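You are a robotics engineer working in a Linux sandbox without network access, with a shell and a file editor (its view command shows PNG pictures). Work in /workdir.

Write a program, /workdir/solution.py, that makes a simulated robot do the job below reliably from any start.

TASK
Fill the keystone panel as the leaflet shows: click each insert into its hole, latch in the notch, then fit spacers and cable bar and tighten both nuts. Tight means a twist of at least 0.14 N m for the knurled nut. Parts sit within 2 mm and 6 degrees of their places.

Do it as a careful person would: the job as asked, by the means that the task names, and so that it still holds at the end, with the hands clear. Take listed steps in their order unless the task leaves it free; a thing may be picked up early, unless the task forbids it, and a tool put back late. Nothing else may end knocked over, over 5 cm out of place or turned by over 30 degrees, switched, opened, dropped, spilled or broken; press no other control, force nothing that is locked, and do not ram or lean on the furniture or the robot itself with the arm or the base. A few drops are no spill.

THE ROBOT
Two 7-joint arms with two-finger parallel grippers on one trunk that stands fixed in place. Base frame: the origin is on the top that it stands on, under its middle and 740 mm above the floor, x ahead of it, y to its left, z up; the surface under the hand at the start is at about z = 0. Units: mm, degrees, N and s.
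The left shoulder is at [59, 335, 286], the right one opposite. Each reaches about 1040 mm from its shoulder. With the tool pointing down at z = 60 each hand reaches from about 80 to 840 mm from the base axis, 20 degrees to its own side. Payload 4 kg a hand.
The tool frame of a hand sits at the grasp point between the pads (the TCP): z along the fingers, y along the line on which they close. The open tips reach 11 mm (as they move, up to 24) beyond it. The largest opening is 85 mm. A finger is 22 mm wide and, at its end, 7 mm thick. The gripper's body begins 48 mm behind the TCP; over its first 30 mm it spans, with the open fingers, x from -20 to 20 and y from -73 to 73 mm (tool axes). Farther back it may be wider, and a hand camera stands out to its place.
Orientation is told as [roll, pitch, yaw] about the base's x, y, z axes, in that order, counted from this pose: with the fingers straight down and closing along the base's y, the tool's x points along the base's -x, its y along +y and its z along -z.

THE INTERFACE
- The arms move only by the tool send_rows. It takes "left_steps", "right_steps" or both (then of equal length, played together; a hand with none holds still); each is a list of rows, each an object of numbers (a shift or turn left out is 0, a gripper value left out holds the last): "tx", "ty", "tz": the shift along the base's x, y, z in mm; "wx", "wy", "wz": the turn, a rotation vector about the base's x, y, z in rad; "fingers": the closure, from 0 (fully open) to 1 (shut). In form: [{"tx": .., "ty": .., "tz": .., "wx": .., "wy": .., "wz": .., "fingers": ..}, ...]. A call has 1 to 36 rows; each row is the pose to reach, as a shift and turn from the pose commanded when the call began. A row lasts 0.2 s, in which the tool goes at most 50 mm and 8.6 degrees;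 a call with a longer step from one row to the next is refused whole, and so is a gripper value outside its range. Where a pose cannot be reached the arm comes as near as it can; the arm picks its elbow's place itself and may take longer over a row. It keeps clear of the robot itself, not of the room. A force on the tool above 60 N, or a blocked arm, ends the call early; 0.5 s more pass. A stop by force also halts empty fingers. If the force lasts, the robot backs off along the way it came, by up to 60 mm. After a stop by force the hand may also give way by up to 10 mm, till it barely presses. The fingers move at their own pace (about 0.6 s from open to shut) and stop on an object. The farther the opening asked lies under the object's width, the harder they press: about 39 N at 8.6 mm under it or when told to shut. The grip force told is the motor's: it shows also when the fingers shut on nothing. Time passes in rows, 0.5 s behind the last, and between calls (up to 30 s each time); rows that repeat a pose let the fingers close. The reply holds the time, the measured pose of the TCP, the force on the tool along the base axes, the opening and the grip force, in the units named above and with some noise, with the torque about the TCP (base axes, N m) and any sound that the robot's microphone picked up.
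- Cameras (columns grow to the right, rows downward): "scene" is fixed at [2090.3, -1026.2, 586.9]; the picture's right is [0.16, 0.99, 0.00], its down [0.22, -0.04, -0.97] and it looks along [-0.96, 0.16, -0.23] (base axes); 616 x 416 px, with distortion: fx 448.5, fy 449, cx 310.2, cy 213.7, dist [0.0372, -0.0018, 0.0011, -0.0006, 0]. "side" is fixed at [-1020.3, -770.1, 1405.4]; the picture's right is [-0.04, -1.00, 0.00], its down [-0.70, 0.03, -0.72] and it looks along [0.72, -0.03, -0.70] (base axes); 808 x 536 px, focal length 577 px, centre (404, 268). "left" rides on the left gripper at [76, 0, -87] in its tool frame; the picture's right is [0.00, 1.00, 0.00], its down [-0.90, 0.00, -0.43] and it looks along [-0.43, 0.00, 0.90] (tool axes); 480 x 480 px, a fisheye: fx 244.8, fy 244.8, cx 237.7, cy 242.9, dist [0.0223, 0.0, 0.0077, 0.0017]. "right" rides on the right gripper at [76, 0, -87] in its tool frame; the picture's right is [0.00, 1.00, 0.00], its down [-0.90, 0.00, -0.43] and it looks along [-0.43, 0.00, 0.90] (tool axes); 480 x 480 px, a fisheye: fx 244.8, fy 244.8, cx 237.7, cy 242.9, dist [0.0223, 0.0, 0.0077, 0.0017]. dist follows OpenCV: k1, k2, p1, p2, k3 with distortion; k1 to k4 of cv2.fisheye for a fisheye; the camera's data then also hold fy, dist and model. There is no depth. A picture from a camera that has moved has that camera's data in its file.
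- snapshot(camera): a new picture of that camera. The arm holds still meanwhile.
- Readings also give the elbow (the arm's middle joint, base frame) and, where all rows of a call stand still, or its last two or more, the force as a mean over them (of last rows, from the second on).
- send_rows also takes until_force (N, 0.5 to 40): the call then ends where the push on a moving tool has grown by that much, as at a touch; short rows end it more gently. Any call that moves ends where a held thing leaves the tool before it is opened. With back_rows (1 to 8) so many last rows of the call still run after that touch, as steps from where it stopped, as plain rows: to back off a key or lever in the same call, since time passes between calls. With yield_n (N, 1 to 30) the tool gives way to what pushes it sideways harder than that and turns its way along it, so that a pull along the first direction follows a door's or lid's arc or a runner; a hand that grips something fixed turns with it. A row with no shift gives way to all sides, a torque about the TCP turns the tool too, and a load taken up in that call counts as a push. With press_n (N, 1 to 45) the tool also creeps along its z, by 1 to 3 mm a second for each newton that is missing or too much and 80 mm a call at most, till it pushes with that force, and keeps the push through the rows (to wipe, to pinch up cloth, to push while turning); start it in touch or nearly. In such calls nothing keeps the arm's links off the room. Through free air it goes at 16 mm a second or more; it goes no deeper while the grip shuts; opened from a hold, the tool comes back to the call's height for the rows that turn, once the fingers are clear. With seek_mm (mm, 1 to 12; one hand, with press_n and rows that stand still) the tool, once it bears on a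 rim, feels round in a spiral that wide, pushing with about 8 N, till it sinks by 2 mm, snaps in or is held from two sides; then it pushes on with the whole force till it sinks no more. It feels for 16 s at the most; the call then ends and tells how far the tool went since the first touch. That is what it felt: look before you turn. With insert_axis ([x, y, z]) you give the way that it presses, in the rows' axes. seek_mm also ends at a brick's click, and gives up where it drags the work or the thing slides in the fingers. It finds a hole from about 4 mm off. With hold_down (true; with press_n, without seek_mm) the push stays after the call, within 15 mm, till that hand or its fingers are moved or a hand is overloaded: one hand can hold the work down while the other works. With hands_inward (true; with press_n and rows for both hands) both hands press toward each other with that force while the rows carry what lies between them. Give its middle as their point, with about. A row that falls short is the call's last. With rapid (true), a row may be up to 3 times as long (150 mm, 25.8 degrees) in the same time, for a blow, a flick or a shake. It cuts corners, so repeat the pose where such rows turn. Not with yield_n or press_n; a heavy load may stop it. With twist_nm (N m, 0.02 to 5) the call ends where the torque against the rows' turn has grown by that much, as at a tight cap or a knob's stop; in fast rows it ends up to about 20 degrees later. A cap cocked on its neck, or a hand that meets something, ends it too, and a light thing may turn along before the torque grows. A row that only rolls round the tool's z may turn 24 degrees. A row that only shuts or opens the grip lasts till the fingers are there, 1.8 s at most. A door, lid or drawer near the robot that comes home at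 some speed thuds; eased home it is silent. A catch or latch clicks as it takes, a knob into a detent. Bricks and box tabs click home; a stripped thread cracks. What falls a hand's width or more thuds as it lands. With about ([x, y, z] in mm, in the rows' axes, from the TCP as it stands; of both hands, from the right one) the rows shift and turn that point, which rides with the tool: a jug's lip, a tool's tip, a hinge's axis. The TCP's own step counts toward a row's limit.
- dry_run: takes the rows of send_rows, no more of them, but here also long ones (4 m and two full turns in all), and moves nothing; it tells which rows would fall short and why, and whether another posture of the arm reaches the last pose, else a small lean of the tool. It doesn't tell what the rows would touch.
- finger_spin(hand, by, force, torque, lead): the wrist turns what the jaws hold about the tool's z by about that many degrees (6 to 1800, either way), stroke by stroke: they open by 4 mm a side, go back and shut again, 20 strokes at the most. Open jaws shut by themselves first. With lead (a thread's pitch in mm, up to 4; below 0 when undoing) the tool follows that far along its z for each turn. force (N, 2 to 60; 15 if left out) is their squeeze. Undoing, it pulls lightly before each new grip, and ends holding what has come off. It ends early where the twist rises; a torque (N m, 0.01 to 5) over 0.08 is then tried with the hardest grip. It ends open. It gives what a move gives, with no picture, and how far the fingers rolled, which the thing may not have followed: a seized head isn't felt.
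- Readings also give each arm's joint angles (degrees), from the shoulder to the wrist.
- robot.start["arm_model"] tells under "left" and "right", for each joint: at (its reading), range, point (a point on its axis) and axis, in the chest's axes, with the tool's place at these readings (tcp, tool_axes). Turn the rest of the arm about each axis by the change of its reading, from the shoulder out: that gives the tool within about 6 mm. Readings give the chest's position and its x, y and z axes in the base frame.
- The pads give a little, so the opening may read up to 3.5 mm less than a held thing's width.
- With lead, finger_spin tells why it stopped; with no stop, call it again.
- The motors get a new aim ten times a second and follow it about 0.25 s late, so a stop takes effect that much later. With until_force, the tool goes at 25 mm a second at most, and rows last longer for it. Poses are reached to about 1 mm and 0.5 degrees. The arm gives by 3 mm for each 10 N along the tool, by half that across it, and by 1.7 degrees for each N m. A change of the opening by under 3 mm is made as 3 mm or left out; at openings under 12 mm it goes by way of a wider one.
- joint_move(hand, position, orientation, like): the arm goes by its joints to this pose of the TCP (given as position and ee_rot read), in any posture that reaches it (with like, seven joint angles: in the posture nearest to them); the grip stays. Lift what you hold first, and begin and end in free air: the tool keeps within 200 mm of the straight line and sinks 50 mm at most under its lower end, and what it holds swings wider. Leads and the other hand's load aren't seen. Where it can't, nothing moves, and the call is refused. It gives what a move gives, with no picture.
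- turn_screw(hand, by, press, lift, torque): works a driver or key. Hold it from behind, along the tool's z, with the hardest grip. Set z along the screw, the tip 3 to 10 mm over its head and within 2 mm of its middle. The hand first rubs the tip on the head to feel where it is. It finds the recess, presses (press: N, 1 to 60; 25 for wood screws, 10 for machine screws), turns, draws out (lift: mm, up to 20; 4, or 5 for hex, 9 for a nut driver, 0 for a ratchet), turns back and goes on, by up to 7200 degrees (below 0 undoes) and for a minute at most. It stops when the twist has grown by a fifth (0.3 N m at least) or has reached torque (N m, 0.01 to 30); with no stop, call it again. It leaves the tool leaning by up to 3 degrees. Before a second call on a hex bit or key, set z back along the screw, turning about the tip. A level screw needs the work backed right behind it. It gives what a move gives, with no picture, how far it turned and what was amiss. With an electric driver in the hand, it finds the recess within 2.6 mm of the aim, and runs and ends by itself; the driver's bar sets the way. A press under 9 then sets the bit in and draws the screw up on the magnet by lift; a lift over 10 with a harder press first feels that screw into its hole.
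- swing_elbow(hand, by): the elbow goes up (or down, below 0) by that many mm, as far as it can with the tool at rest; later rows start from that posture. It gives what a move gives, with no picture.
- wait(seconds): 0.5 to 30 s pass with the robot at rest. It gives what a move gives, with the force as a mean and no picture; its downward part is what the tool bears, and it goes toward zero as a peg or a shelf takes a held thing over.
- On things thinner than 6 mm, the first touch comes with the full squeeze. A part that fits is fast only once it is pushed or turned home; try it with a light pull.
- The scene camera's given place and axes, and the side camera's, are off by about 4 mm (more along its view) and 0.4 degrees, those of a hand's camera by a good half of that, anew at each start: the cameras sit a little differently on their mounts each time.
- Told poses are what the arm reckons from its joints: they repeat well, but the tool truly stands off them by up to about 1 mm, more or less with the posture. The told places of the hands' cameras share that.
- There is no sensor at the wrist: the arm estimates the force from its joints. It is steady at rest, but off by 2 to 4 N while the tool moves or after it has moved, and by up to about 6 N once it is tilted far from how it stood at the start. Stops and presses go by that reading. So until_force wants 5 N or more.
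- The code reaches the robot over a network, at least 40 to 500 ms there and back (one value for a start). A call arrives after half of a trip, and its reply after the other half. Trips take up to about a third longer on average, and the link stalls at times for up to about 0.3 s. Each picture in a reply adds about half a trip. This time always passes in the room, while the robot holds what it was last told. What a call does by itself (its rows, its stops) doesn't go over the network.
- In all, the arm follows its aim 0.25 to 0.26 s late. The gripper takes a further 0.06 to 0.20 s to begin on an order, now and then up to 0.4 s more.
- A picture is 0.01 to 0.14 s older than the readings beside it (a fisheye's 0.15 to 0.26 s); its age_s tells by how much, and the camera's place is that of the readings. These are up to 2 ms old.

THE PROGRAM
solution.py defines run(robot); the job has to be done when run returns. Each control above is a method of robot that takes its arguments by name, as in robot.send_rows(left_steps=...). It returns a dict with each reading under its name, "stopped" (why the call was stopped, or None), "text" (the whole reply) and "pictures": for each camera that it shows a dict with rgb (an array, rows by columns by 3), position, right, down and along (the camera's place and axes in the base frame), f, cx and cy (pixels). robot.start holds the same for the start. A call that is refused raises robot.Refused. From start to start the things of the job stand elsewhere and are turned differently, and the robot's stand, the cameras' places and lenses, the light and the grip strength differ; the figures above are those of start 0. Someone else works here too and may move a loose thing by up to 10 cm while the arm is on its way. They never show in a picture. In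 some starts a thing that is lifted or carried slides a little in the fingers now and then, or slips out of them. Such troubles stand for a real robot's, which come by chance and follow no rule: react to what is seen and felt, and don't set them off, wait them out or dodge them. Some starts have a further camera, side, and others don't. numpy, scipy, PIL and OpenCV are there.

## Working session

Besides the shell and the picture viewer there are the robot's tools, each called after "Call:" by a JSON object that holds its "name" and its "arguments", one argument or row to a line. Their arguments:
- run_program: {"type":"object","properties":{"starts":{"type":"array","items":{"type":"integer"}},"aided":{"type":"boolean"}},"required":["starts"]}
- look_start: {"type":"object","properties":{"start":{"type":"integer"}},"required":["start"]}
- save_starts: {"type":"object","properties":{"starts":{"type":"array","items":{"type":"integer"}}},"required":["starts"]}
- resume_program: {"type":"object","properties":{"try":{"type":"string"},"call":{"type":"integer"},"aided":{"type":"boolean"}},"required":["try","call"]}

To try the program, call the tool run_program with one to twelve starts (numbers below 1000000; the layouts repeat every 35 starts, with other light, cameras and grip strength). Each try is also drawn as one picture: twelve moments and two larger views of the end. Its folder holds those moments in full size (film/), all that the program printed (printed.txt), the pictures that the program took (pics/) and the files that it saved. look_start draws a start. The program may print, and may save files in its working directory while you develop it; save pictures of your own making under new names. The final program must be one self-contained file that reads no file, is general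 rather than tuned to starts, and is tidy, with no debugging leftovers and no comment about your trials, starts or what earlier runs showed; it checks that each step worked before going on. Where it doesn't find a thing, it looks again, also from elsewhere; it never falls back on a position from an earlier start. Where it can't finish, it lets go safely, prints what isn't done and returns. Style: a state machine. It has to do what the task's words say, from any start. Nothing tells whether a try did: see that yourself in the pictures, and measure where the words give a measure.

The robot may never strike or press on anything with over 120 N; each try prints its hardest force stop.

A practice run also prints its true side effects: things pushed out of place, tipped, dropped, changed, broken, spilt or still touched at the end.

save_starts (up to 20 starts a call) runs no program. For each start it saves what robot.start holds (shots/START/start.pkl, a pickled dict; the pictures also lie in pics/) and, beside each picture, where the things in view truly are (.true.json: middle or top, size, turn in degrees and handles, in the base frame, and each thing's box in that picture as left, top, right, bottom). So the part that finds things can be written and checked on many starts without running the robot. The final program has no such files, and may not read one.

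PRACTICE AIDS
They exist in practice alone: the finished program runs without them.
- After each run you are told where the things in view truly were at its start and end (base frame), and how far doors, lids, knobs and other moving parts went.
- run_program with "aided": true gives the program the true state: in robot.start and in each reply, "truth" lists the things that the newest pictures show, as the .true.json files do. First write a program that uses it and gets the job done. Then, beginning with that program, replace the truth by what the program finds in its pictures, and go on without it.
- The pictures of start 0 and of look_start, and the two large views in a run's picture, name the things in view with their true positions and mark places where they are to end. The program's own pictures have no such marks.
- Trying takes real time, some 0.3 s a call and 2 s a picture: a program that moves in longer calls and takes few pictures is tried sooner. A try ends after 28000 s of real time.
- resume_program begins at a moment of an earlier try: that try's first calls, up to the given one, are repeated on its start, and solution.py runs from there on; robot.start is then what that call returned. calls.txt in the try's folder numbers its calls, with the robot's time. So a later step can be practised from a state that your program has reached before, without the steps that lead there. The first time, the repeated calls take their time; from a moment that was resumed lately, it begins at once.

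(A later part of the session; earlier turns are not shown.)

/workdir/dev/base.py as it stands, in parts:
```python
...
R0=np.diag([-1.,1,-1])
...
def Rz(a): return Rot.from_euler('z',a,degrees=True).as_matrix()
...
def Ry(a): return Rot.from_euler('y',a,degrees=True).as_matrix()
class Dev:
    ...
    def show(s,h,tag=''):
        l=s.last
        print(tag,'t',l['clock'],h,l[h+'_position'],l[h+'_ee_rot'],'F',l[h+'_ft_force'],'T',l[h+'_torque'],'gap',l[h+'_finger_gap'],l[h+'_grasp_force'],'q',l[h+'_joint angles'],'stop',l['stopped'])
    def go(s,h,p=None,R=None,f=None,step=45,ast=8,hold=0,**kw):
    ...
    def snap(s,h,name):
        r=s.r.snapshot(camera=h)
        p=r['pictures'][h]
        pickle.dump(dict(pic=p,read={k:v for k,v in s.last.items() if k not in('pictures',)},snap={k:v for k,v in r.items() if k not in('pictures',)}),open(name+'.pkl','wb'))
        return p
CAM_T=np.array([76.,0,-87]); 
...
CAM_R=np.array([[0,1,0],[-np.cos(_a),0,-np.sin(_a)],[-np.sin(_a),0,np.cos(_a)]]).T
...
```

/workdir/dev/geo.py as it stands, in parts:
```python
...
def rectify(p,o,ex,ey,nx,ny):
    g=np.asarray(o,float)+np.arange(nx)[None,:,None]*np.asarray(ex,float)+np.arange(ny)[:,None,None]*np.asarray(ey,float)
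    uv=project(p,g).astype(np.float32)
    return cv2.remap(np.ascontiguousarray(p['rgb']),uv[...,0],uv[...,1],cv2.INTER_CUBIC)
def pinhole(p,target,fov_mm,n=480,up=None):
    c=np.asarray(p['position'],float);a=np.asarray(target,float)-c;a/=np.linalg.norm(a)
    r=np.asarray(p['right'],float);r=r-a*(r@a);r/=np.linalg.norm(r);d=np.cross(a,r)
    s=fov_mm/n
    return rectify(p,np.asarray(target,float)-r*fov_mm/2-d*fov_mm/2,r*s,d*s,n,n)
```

View /workdir/pics/m.png

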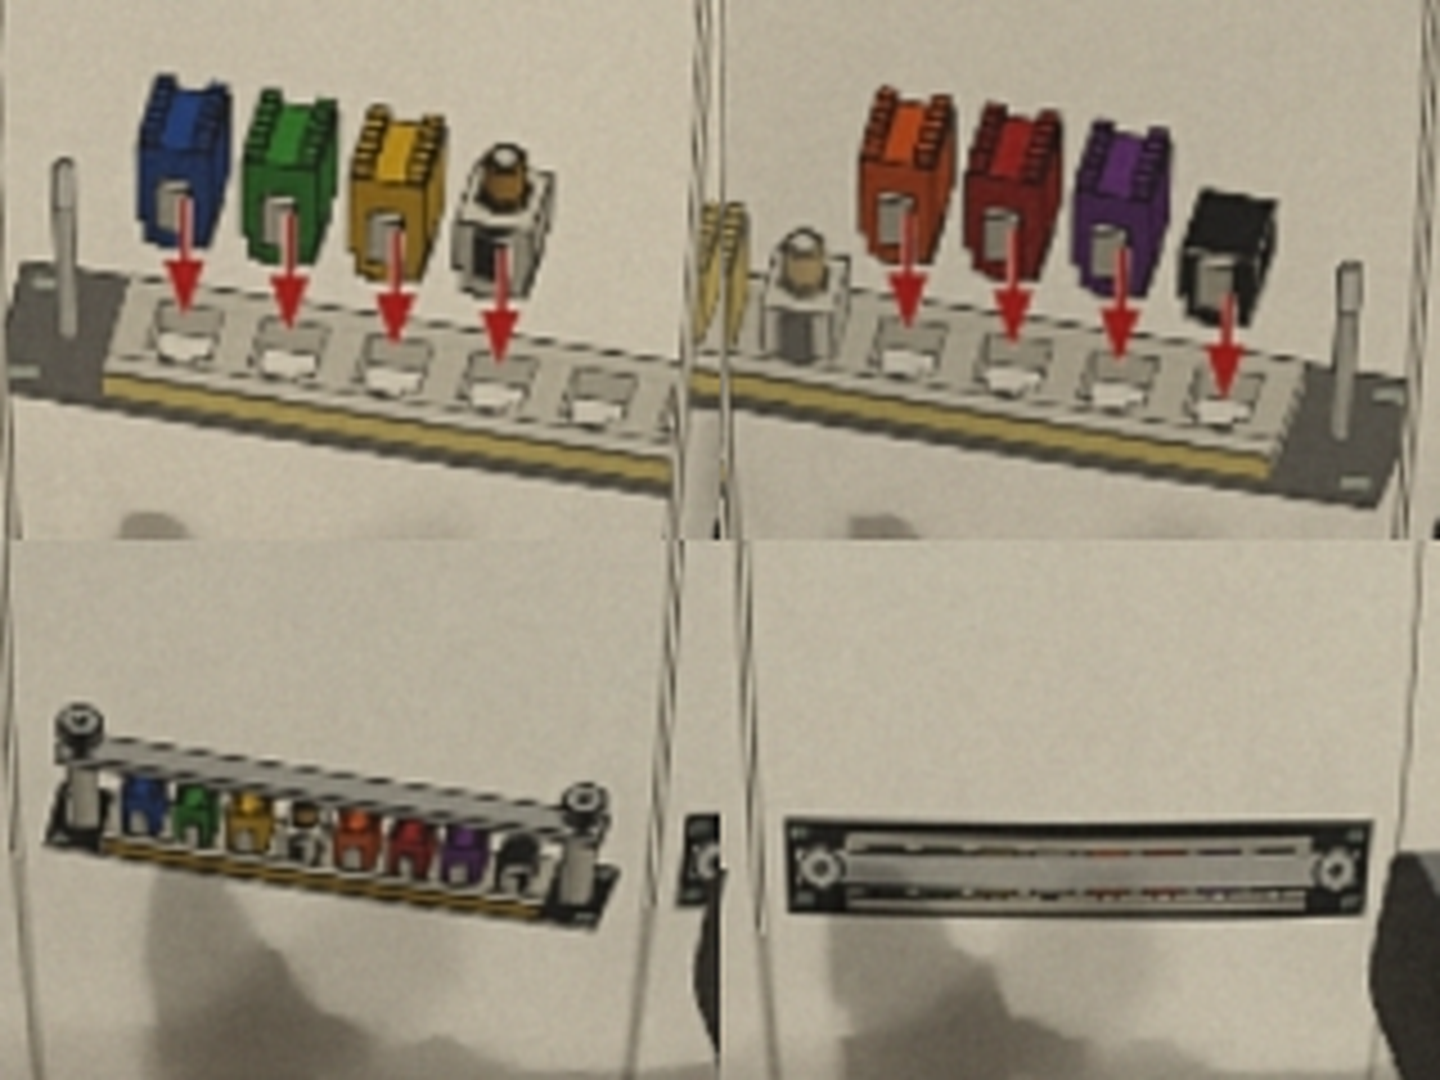

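View /workdir/pics/m2.png

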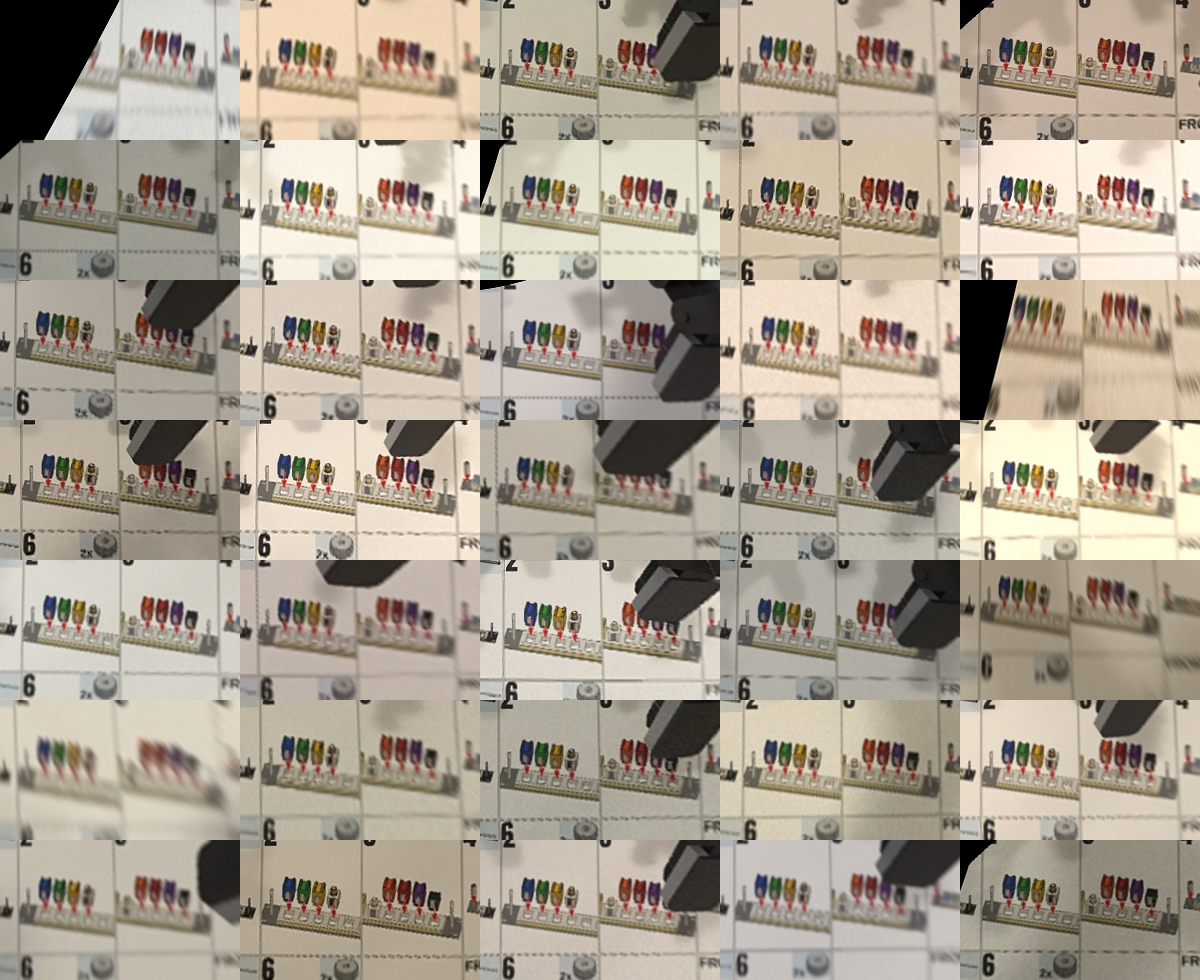

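```bash
cd /workdir; cat > dev/e2.py <<'E'
def run(robot):
    d=Dev(robot)
    h='right'
    d.go('left',[500,210,400])
    d.go('left',[350,450,400])
    k=0
    def view(t,yaw,tilt,dist,name):
        # tool yawed, then tilted about its y so that the camera looks more level; target 12 degrees above the fingers
        R=Rz(yaw)@R0@Ry(tilt)
        a=np.radians(10)
        dirc=CAM_R@np.array([0,-np.sin(a),np.cos(a)])
        p=np.array(t,float)-R@(CAM_T+dirc*dist)
        d.go(h,p,R,f=0); d.go(h,p,R); d.show(h,name); d.snap(h,name)
    for i,x in enumerate((360,420,470,520,580)):
        view([x,-100,28],-90,15,150,f'pa{i}')
    for i,x in enumerate((580,470,360)):
        view([x,-100,28],0,15,150,f'pb{i}')
    for i,x in enumerate((360,470,580)):
        view([x,-100,28],-90,50,150,f'pc{i}')
    for nm,t in (('blue',[422,-160,9]),('coax',[498,-26,31]),('yel',[330,-26,31]),('blank',[125,-103,9]),('nut',[647,-12,22]),('red',[694,32,23])):
        d.go(h,[t[0],t[1],200],R0)
        for j,(yaw,tilt) in enumerate(((0,15),(-90,15),(-90,-15),(-170,-15),(20,-15))):
            view(t,yaw,tilt,135 if tilt>0 else 150,f'{nm}{j}')
E
cat dev/base.py dev/e2.py > solution.py; python3 -c "
exec(open('dev/base.py').read())
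for yaw,tilt,dist in ((0,15,135),(0,15,150),(0,-15,150),(0,50,150),(0,-50,150)):
    R=Rz(yaw)@R0@Ry(tilt);a=np.radians(10);dirc=CAM_R@np.array([0,-np.sin(a),np.cos(a)])
    print(tilt,-R@(CAM_T+dirc*dist),R@dirc,R[:,2])"
```

```text
15 [49.71502358  0.         31.2890653 ] [ 0.00872654  0.         -0.99996192] [-0.25881905  0.         -0.96592583]
15 [49.58412555  0.         46.28849414] [ 0.00872654  0.         -0.99996192] [-0.25881905  0.         -0.96592583]
-15 [19.79686528  0.         64.87907461] [ 0.50753836  0.         -0.86162916] [ 0.25881905  0.         -0.96592583]
50 [67.16692732  0.          9.47702857] [-0.56640624  0.         -0.82412619] [-0.76604444  0.         -0.64278761]
-50 [-20.99646574   0.          64.50084203] [ 0.90996127  0.         -0.41469324] [ 0.76604444  0.         -0.64278761]
```

```bash
cd /workdir; cat > dev/e2.py <<'E'
def run(robot):
    d=Dev(robot)
    h='right'
    d.go('left',[500,210,400])
    d.go('left',[350,450,400])
    k=0
    def view(t,yaw,tilt,zmin,name):
        R=Rz(yaw)@R0@Ry(tilt)
        a=np.radians(-3)
        dirc=CAM_R@np.array([0,-np.sin(a),np.cos(a)])
        dist=110
        while True:
            p=np.array(t,float)-R@(CAM_T+dirc*dist)
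            if p[2]>=zmin: break
            dist+=2
        d.go(h,p,R,f=0); d.show(h,name); d.snap(h,name)
    for i,x in enumerate((360,420,470,520,580)):
        view([x,-100,28],-90,20,85,f'pa{i}')
    for i,x in enumerate((580,470,360)):
        view([x,-100,28],0,20,85,f'pb{i}')
    d.go(h,[360,-100,200],Rz(-90)@R0)
    d.go(h,[360,-100,200],Rz(-180)@R0@Ry(-1))
    for i,x in enumerate((360,470,580)):
        view([x,-100,28],-180,0,85,f'pc{i}')
    d.go(h,[360,-100,200],Rz(-90)@R0)
    for nm,t,zm in (('blue',[422,-160,9],70),('coax',[498,-26,31],75),('yel',[330,-26,31],85),('green',[204,-171,9],45),('blank',[125,-103,9],45),('nut',[647,-12,22],65),('red',[694,32,23],60)):
        d.go(h,[t[0],t[1],200],R0)
        for j,(yaw,tilt) in enumerate(((0,15),(-60,-20),(-120,-20),(-175,-20),(-90,0),(10,-25))):
            if t[1]>-50 and yaw in(-60,-120): tilt=0
            view(t,yaw,tilt,zm,f'{nm}{j}')
        d.go(h,[t[0],t[1],200],R0)
E
cat dev/base.py dev/e2.py > solution.py
```

```text
(no output)
```

Call:
{"name": "run_program", "arguments": {
  "starts": [2]
}}

```text
start 2: the program ran to its end; ended at 185 s after 125 calls; force stops 0; side effects: none; picture: runs/005_start2/film.png
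truly, at the start (base frame, mm): bar spacer middle [383.0, -172.0, 20.0], turned -6.0 degrees; bar spacer middle [755.0, -130.0, 34.0], turned -53.0 degrees; cable bar middle [470.0, 36.0, 26.0], turned 0.0 degrees; panel jack middle [422.0, -160.0, 9.0], turned 46.0 degrees; panel jack middle [204.0, -171.0, 9.0], turned -152.0 degrees; panel jack middle [330.0, -26.0, 31.0], turned 12.0 degrees; coax coupler middle [498.0, -26.0, 31.0], turned -5.0 degrees; panel jack middle [316.0, 30.0, 23.0], turned -120.0 degrees; panel jack middle [694.0, 32.0, 23.0], turned -110.0 degrees; panel jack middle [241.0, 41.0, 23.0], turned -168.0 degrees; blanking insert middle [125.0, -103.0, 9.0], turned -129.0 degrees; knurled nut middle [647.0, -12.0, 22.0], turned -130.0 degrees; knurled nut middle [771.0, 24.0, 8.0], turned 77.0 degrees; keystone panel leaflet middle [470.0, 193.0, 133.0], turned -1.0 degrees; keystone panel middle [470.0, -100.0, 41.0], turned 0.0 degrees; panel work board middle [470.0, -38.0, 14.0], turned 0.0 degrees
truly, at the end (base frame, mm): bar spacer middle [383.0, -172.0, 20.0], turned -6.0 degrees; bar spacer middle [755.0, -130.0, 34.0], turned -53.0 degrees; cable bar middle [470.0, 36.0, 26.0], turned 0.0 degrees; panel jack middle [422.0, -160.0, 9.0], turned 46.0 degrees; panel jack middle [204.0, -171.0, 9.0], turned -152.0 degrees; panel jack middle [330.0, -26.0, 31.0], turned 12.0 degrees; coax coupler middle [498.0, -26.0, 31.0], turned -5.0 degrees; panel jack middle [316.0, 30.0, 23.0], turned -120.0 degrees; panel jack middle [694.0, 32.0, 23.0], turned -110.0 degrees; panel jack middle [241.0, 41.0, 23.0], turned -168.0 degrees; blanking insert middle [125.0, -103.0, 9.0], turned -129.0 degrees; knurled nut middle [647.0, -12.0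, 22.0], turned -130.0 degrees; knurled nut middle [771.0, 24.0, 8.0], turned 77.0 degrees; keystone panel leaflet middle [470.0, 193.0, 133.0], turned -1.0 degrees; panel work board middle [470.0, -38.0, 14.0], turned 0.0 degrees; keystone panel middle [470.0, -100.0, 41.0], turned 0.0 degrees
2, -19.9, -174.8] F [0.0, -2.7, 0.9] T [0.33, -0.09, -0.08] gap 85.3 0.0 q [9.4, 56.7, -68.3, 133.7, 53.5, 42.9, -111.1] stop None
blank4 t 137.7 right [124.9, -112.9, 45.5] [-0.2, -0.1, -89.6] F [1.6, -1.4, 1.7] T [0.21, 0.35, -0.03] gap 85.3 0.0 q [25.1, 56.2, -77.5, 144.5, 77.6, 56.0, -71.6] stop None
blank5 t 141.4 right [119.0, -104.0, 45.4] [3.1, -21.6, -6.4] F [0.2, -0.4, 1.2] T [0.18, 0.06, 0.04] gap 85.3 0.1 q [57.0, 73.1, -85.9, 145.1, 76.6, 94.6, -25.7] stop None
nut0 t 149.1 right [657.0, -12.6, 108.0] [0.1, 10.0, -0.1] F [1.1, -1.3, 0.4] T [0.12, 0.14, -0.19] gap 85.3 0.1 q [25.6, 80.9, -82.4, 2.6, 76.9, 107.5, 150.5] stop None
nut1 t 151.8 right [649.2, -16.6, 65.6] [0.1, 0.3, -60.2] F [0.0, -1.3, 1.9] T [0.16, -0.03, -0.01] gap 85.3 0.1 q [9.6, 76.4, -71.0, 46.6, 66.8, 85.9, 66.7] stop None
nut2 t 154.4 right [644.1, -16.6, 64.5] [-0.3, -0.1, -119.9] F [1.6, -1.8, 0.9] T [0.28, 0.25, -0.12] gap 85.3 0.1 q [10.1, 74.3, -65.1, 47.7, 61.3, 83.4, 7.4] stop None
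nut3 t 156.5 right [650.9, -13.5, 64.8] [-2.5, -11.2, -150.5] F [0.8, -1.5, 2.4] T [0.25, 0.27, -0.01] gap 85.3 0.1 q [26.7, 83.9, -58.7, 2.3, 56.1, 106.1, 0.0] stop None
nut4 t 159.2 right [646.5, -17.9, 65.6] [0.3, 0.1, -89.7] F [1.8, -1.1, 0.5] T [0.27, 0.32, 0.05] gap 85.3 0.1 q [9.3, 76.0, -70.7, 48.1, 66.9, 85.3, 36.3] stop None
nut5 t 162.7 right [631.2, -15.5, 65.9] [-0.2, -25.0, 10.1] F [1.1, 0.2, 1.1] T [0.08, 0.09, -0.04] gap 85.3 0.1 q [0.7, 70.0, -70.0, 86.5, 93.6, 66.1, 100.6] stop None
red0 t 167.5 right [673.4, 12.9, 193.7] [0.4, -0.2, -0.3] F [0.5, -1.5, 0.1] T [0.22, 0.0, -0.21] gap 85.3 0.0 q [26.9, 72.8, -71.6, 6.7, 69.6, 104.6, 146.3] stop None
red1 t 170.9 right [698.0, 25.0, 61.3] [0.0, 0.0, -59.7] F [0.1, -0.8, 0.7] T [0.26, -0.07, -0.05] gap 85.3 0.0 q [29.1, 84.1, -66.3, 1.1, 66.2, 95.5, 90.1] stop None
red2 t 174.2 right [689.6, 25.5, 59.5] [-0.1, 0.2, -120.0] F [0.4, -1.0, 0.6] T [0.02, 0.1, 0.0] gap 85.3 0.1 q [23.6, 81.9, -68.7, 15.7, 67.2, 92.0, 21.8] stop None
red3 t 176.1 right [688.9, 25.0, 60.0] [-0.5, -1.4, -125.5] F [1.2, -2.0, 0.7] T [0.3, 0.11, -0.07] gap 85.3 0.0 q [29.2, 84.1, -67.5, 2.1, 67.3, 96.6, 23.4] stop None
red4 t 178.2 right [694.2, 23.0, 60.3] [-0.1, 0.0, -90.1] F [0.2, -0.8, 1.1] T [0.25, 0.04, -0.07] gap 85.3 0.1 q [25.5, 82.6, -66.7, 10.2, 65.8, 93.4, 55.0] stop None
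red5 t 181.8 right [685.7, 30.1, 60.9] [-0.3, -24.8, 10.2] F [0.1, 0.2, -0.6] T [0.07, -0.16, -0.05] gap 85.3 0.1 q [8.7, 72.2, -65.1, 68.8, 87.5, 63.9, 111.7] stop None
```

```bash
cd /workdir; ls runs runs/005_start2 | head -90; python3 - <<'E'
import pickle,sys
sys.path.insert(0,'dev')
from geo import *
from PIL import Image
R='runs/005_start2/'
L=lambda n:pickle.load(open(R+n+'.pkl','rb'))['pic']
ims=[L(n)['rgb'] for n in ('pa0','pa2','pa4','pb0','pb2','pc1')]
Image.fromarray(np.vstack([np.hstack(ims[:3]),np.hstack(ims[3:])])).save('pics/m.png')
E
```

```text
runs:
003_start2
004_start2
005_start2

runs/005_start2:
blank0.pkl
blank1.pkl
blank2.pkl
blank3.pkl
blank4.pkl
blank5.pkl
blue0.pkl
blue1.pkl
blue2.pkl
blue3.pkl
blue4.pkl
blue5.pkl
calls.txt
coax0.pkl
coax1.pkl
coax2.pkl
coax3.pkl
coax4.pkl
coax5.pkl
film
film.png
green0.pkl
green1.pkl
green2.pkl
green3.pkl
green4.pkl
green5.pkl
nut0.pkl
nut1.pkl
nut2.pkl
nut3.pkl
nut4.pkl
nut5.pkl
pa0.pkl
pa1.pkl
pa2.pkl
pa3.pkl
pa4.pkl
pb0.pkl
pb1.pkl
pb2.pkl
pc0.pkl
pc1.pkl
pc2.pkl
pics
printed.txt
red0.pkl
red1.pkl
red2.pkl
red3.pkl
red4.pkl
red5.pkl
solution.py
yel0.pkl
yel1.pkl
yel2.pkl
yel3.pkl
yel4.pkl
yel5.pkl
```

View /workdir/pics/m.png

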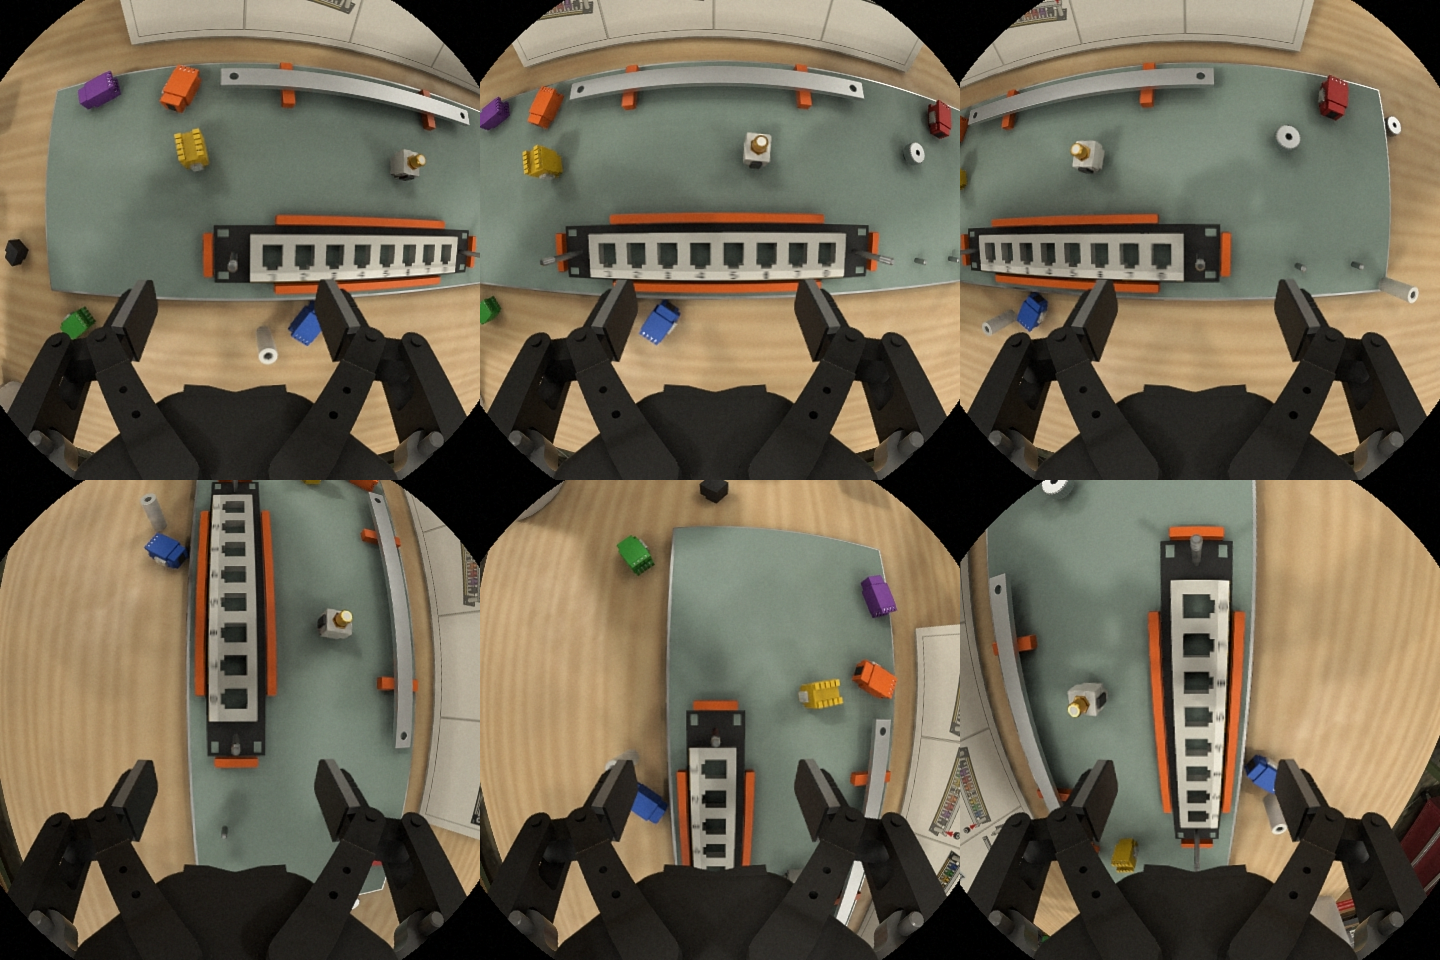

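```bash
cd /workdir; python3 - <<'E'
import pickle,sys
sys.path.insert(0,'dev')
from geo import *
from PIL import Image
R='runs/005_start2/'
L=lambda n:pickle.load(open(R+n+'.pkl','rb'))['pic']
rows=[]
for n in ('pa1','pa3','pc1'):
    im=rectify(L(n),[330,-65,26],[.2,0,0],[0,-.2,0],1400,350).copy()
    for x in range(330,610,10):
        cv2.line(im,((x-330)*5,0),((x-330)*5,8),(255,0,0),1); 
        if x%20==10: cv2.putText(im,str(x-470),((x-330)*5-12,22),0,.4,(0,0,255),1)
    cv2.line(im,(0,175),(1400,175),(255,0,0),1)
    rows.append(im)
Image.fromarray(np.vstack(rows)).save('pics/m.png')
T={'blue':[422,-160,9],'coax':[498,-26,31],'yel':[330,-26,31],'green':[204,-171,9],'blank':[125,-103,9],'nut':[647,-12,22],'red':[694,32,23]}
W=np.vstack([np.hstack([pinhole(L(f'{n}{j}'),t,56,224) for j in range(6)]) for n,t in T.items()])
Image.fromarray(W).save('pics/m2.png')
E
```

```text
(no output)
```

View /workdir/pics/m.png

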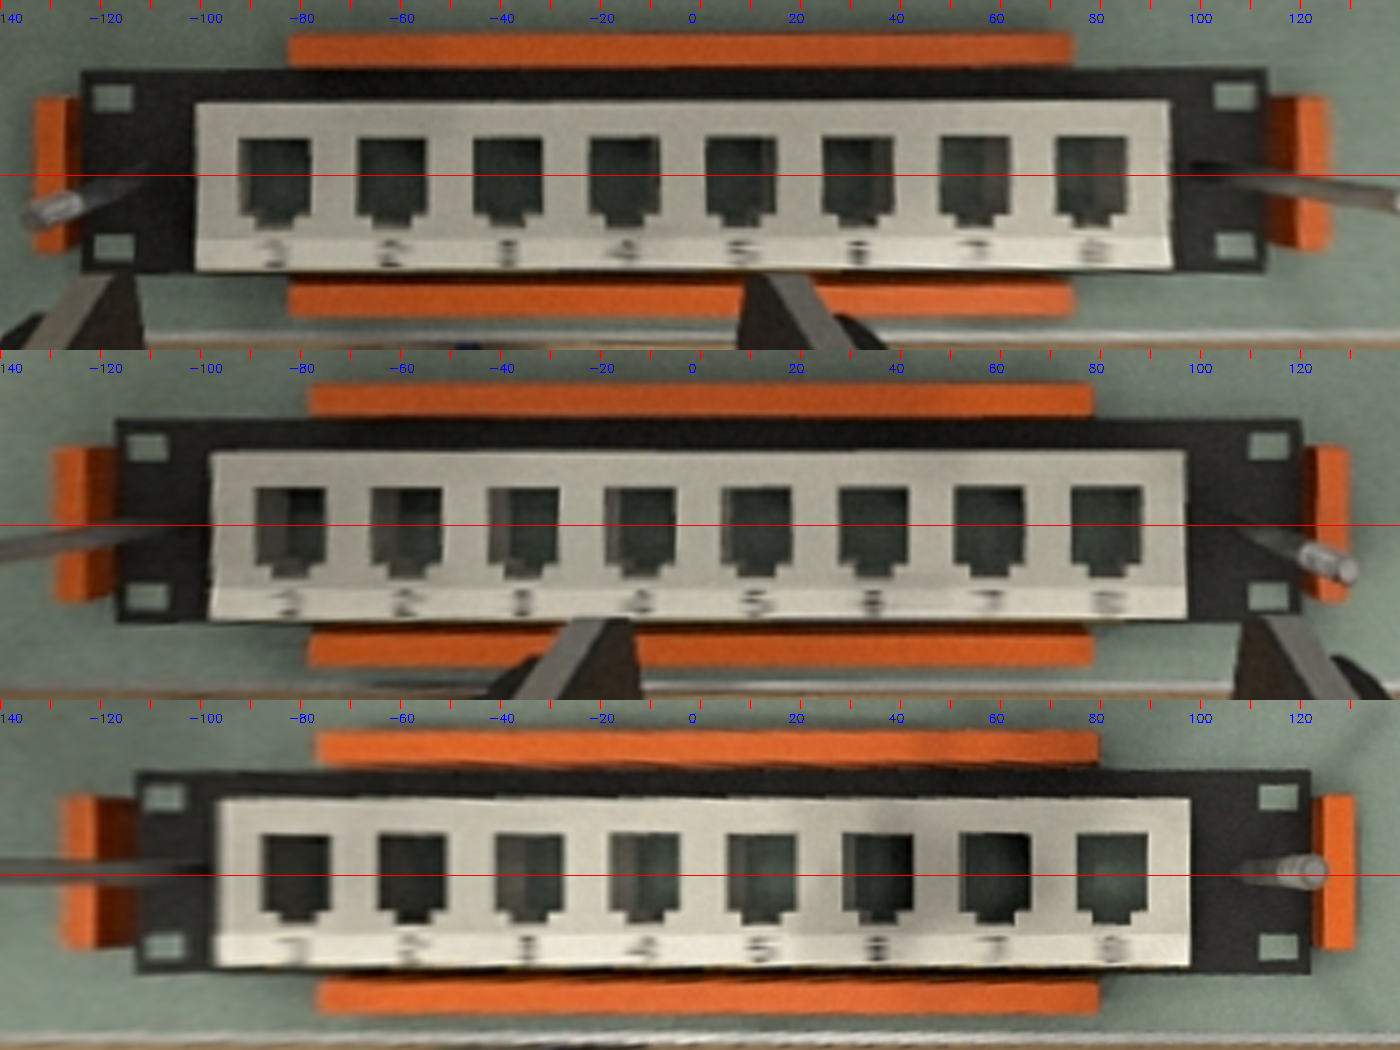

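View /workdir/pics/m2.png

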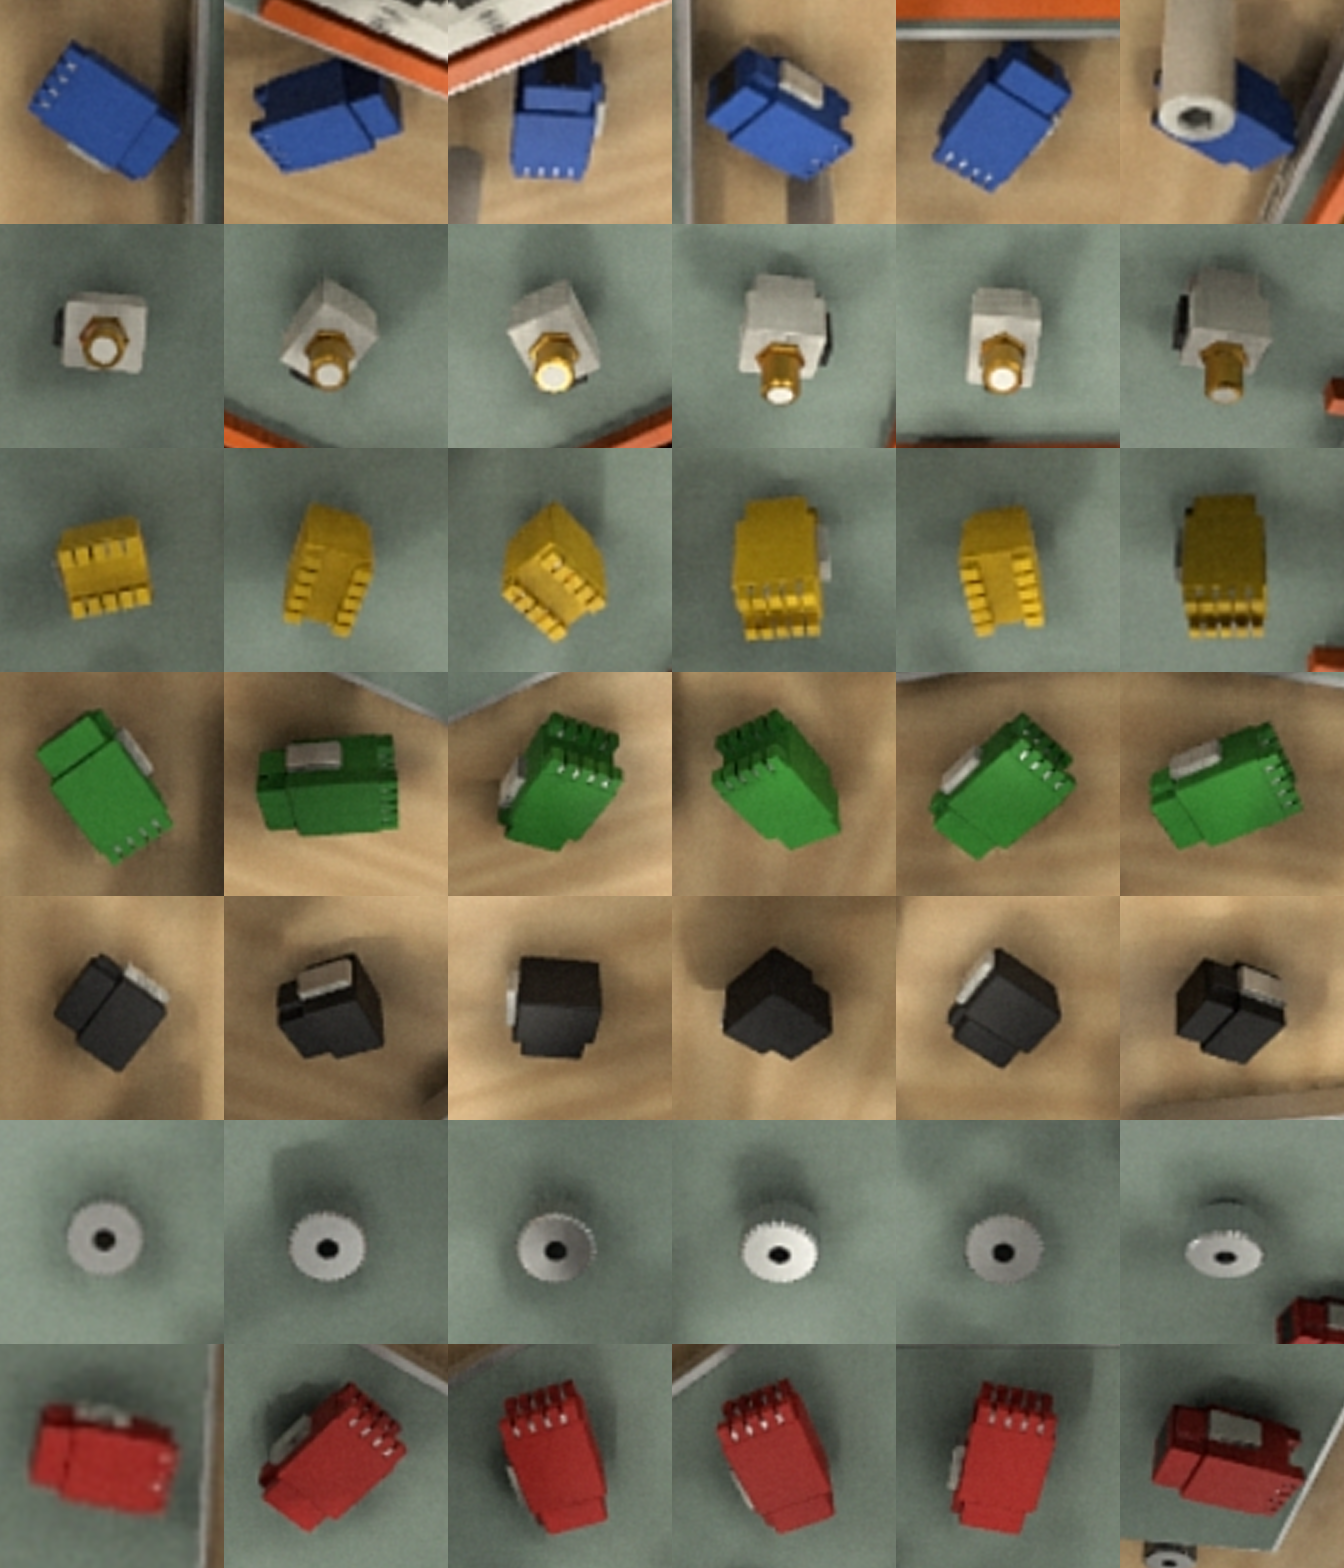

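```bash
cd /workdir; python3 - <<'E'
from PIL import Image
W=Image.new('RGB',(1440,1440))
for i,s in enumerate((7,14,25)):
    W.paste(Image.open(f'shots/{s}/pics/000_right.png'),(0,480*i))
    W.paste(Image.open(f'shots/{s}/pics/000_left.png'),(480,480*i))
    im=Image.open(f'shots/{s}/pics/000_side.png'); W.paste(im.resize((480,int(480*im.size[1]/im.size[0]))),(960,480*i))
    im=Image.open(f'shots/{s}/pics/000_scene.png'); W.paste(im.resize((240,int(240*im.size[1]/im.size[0]))),(960,480*i+318))
W.save('pics/m.png')
W=Image.new('RGB',(7*240,5*240))
for s in range(35):
    W.paste(Image.open(f'shots/{s}/pics/000_right.png').resize((240,240),Image.LANCZOS),(s%7*240,s//7*240))
W.save('pics/m2.png')
E
```

```text
(no output)
```

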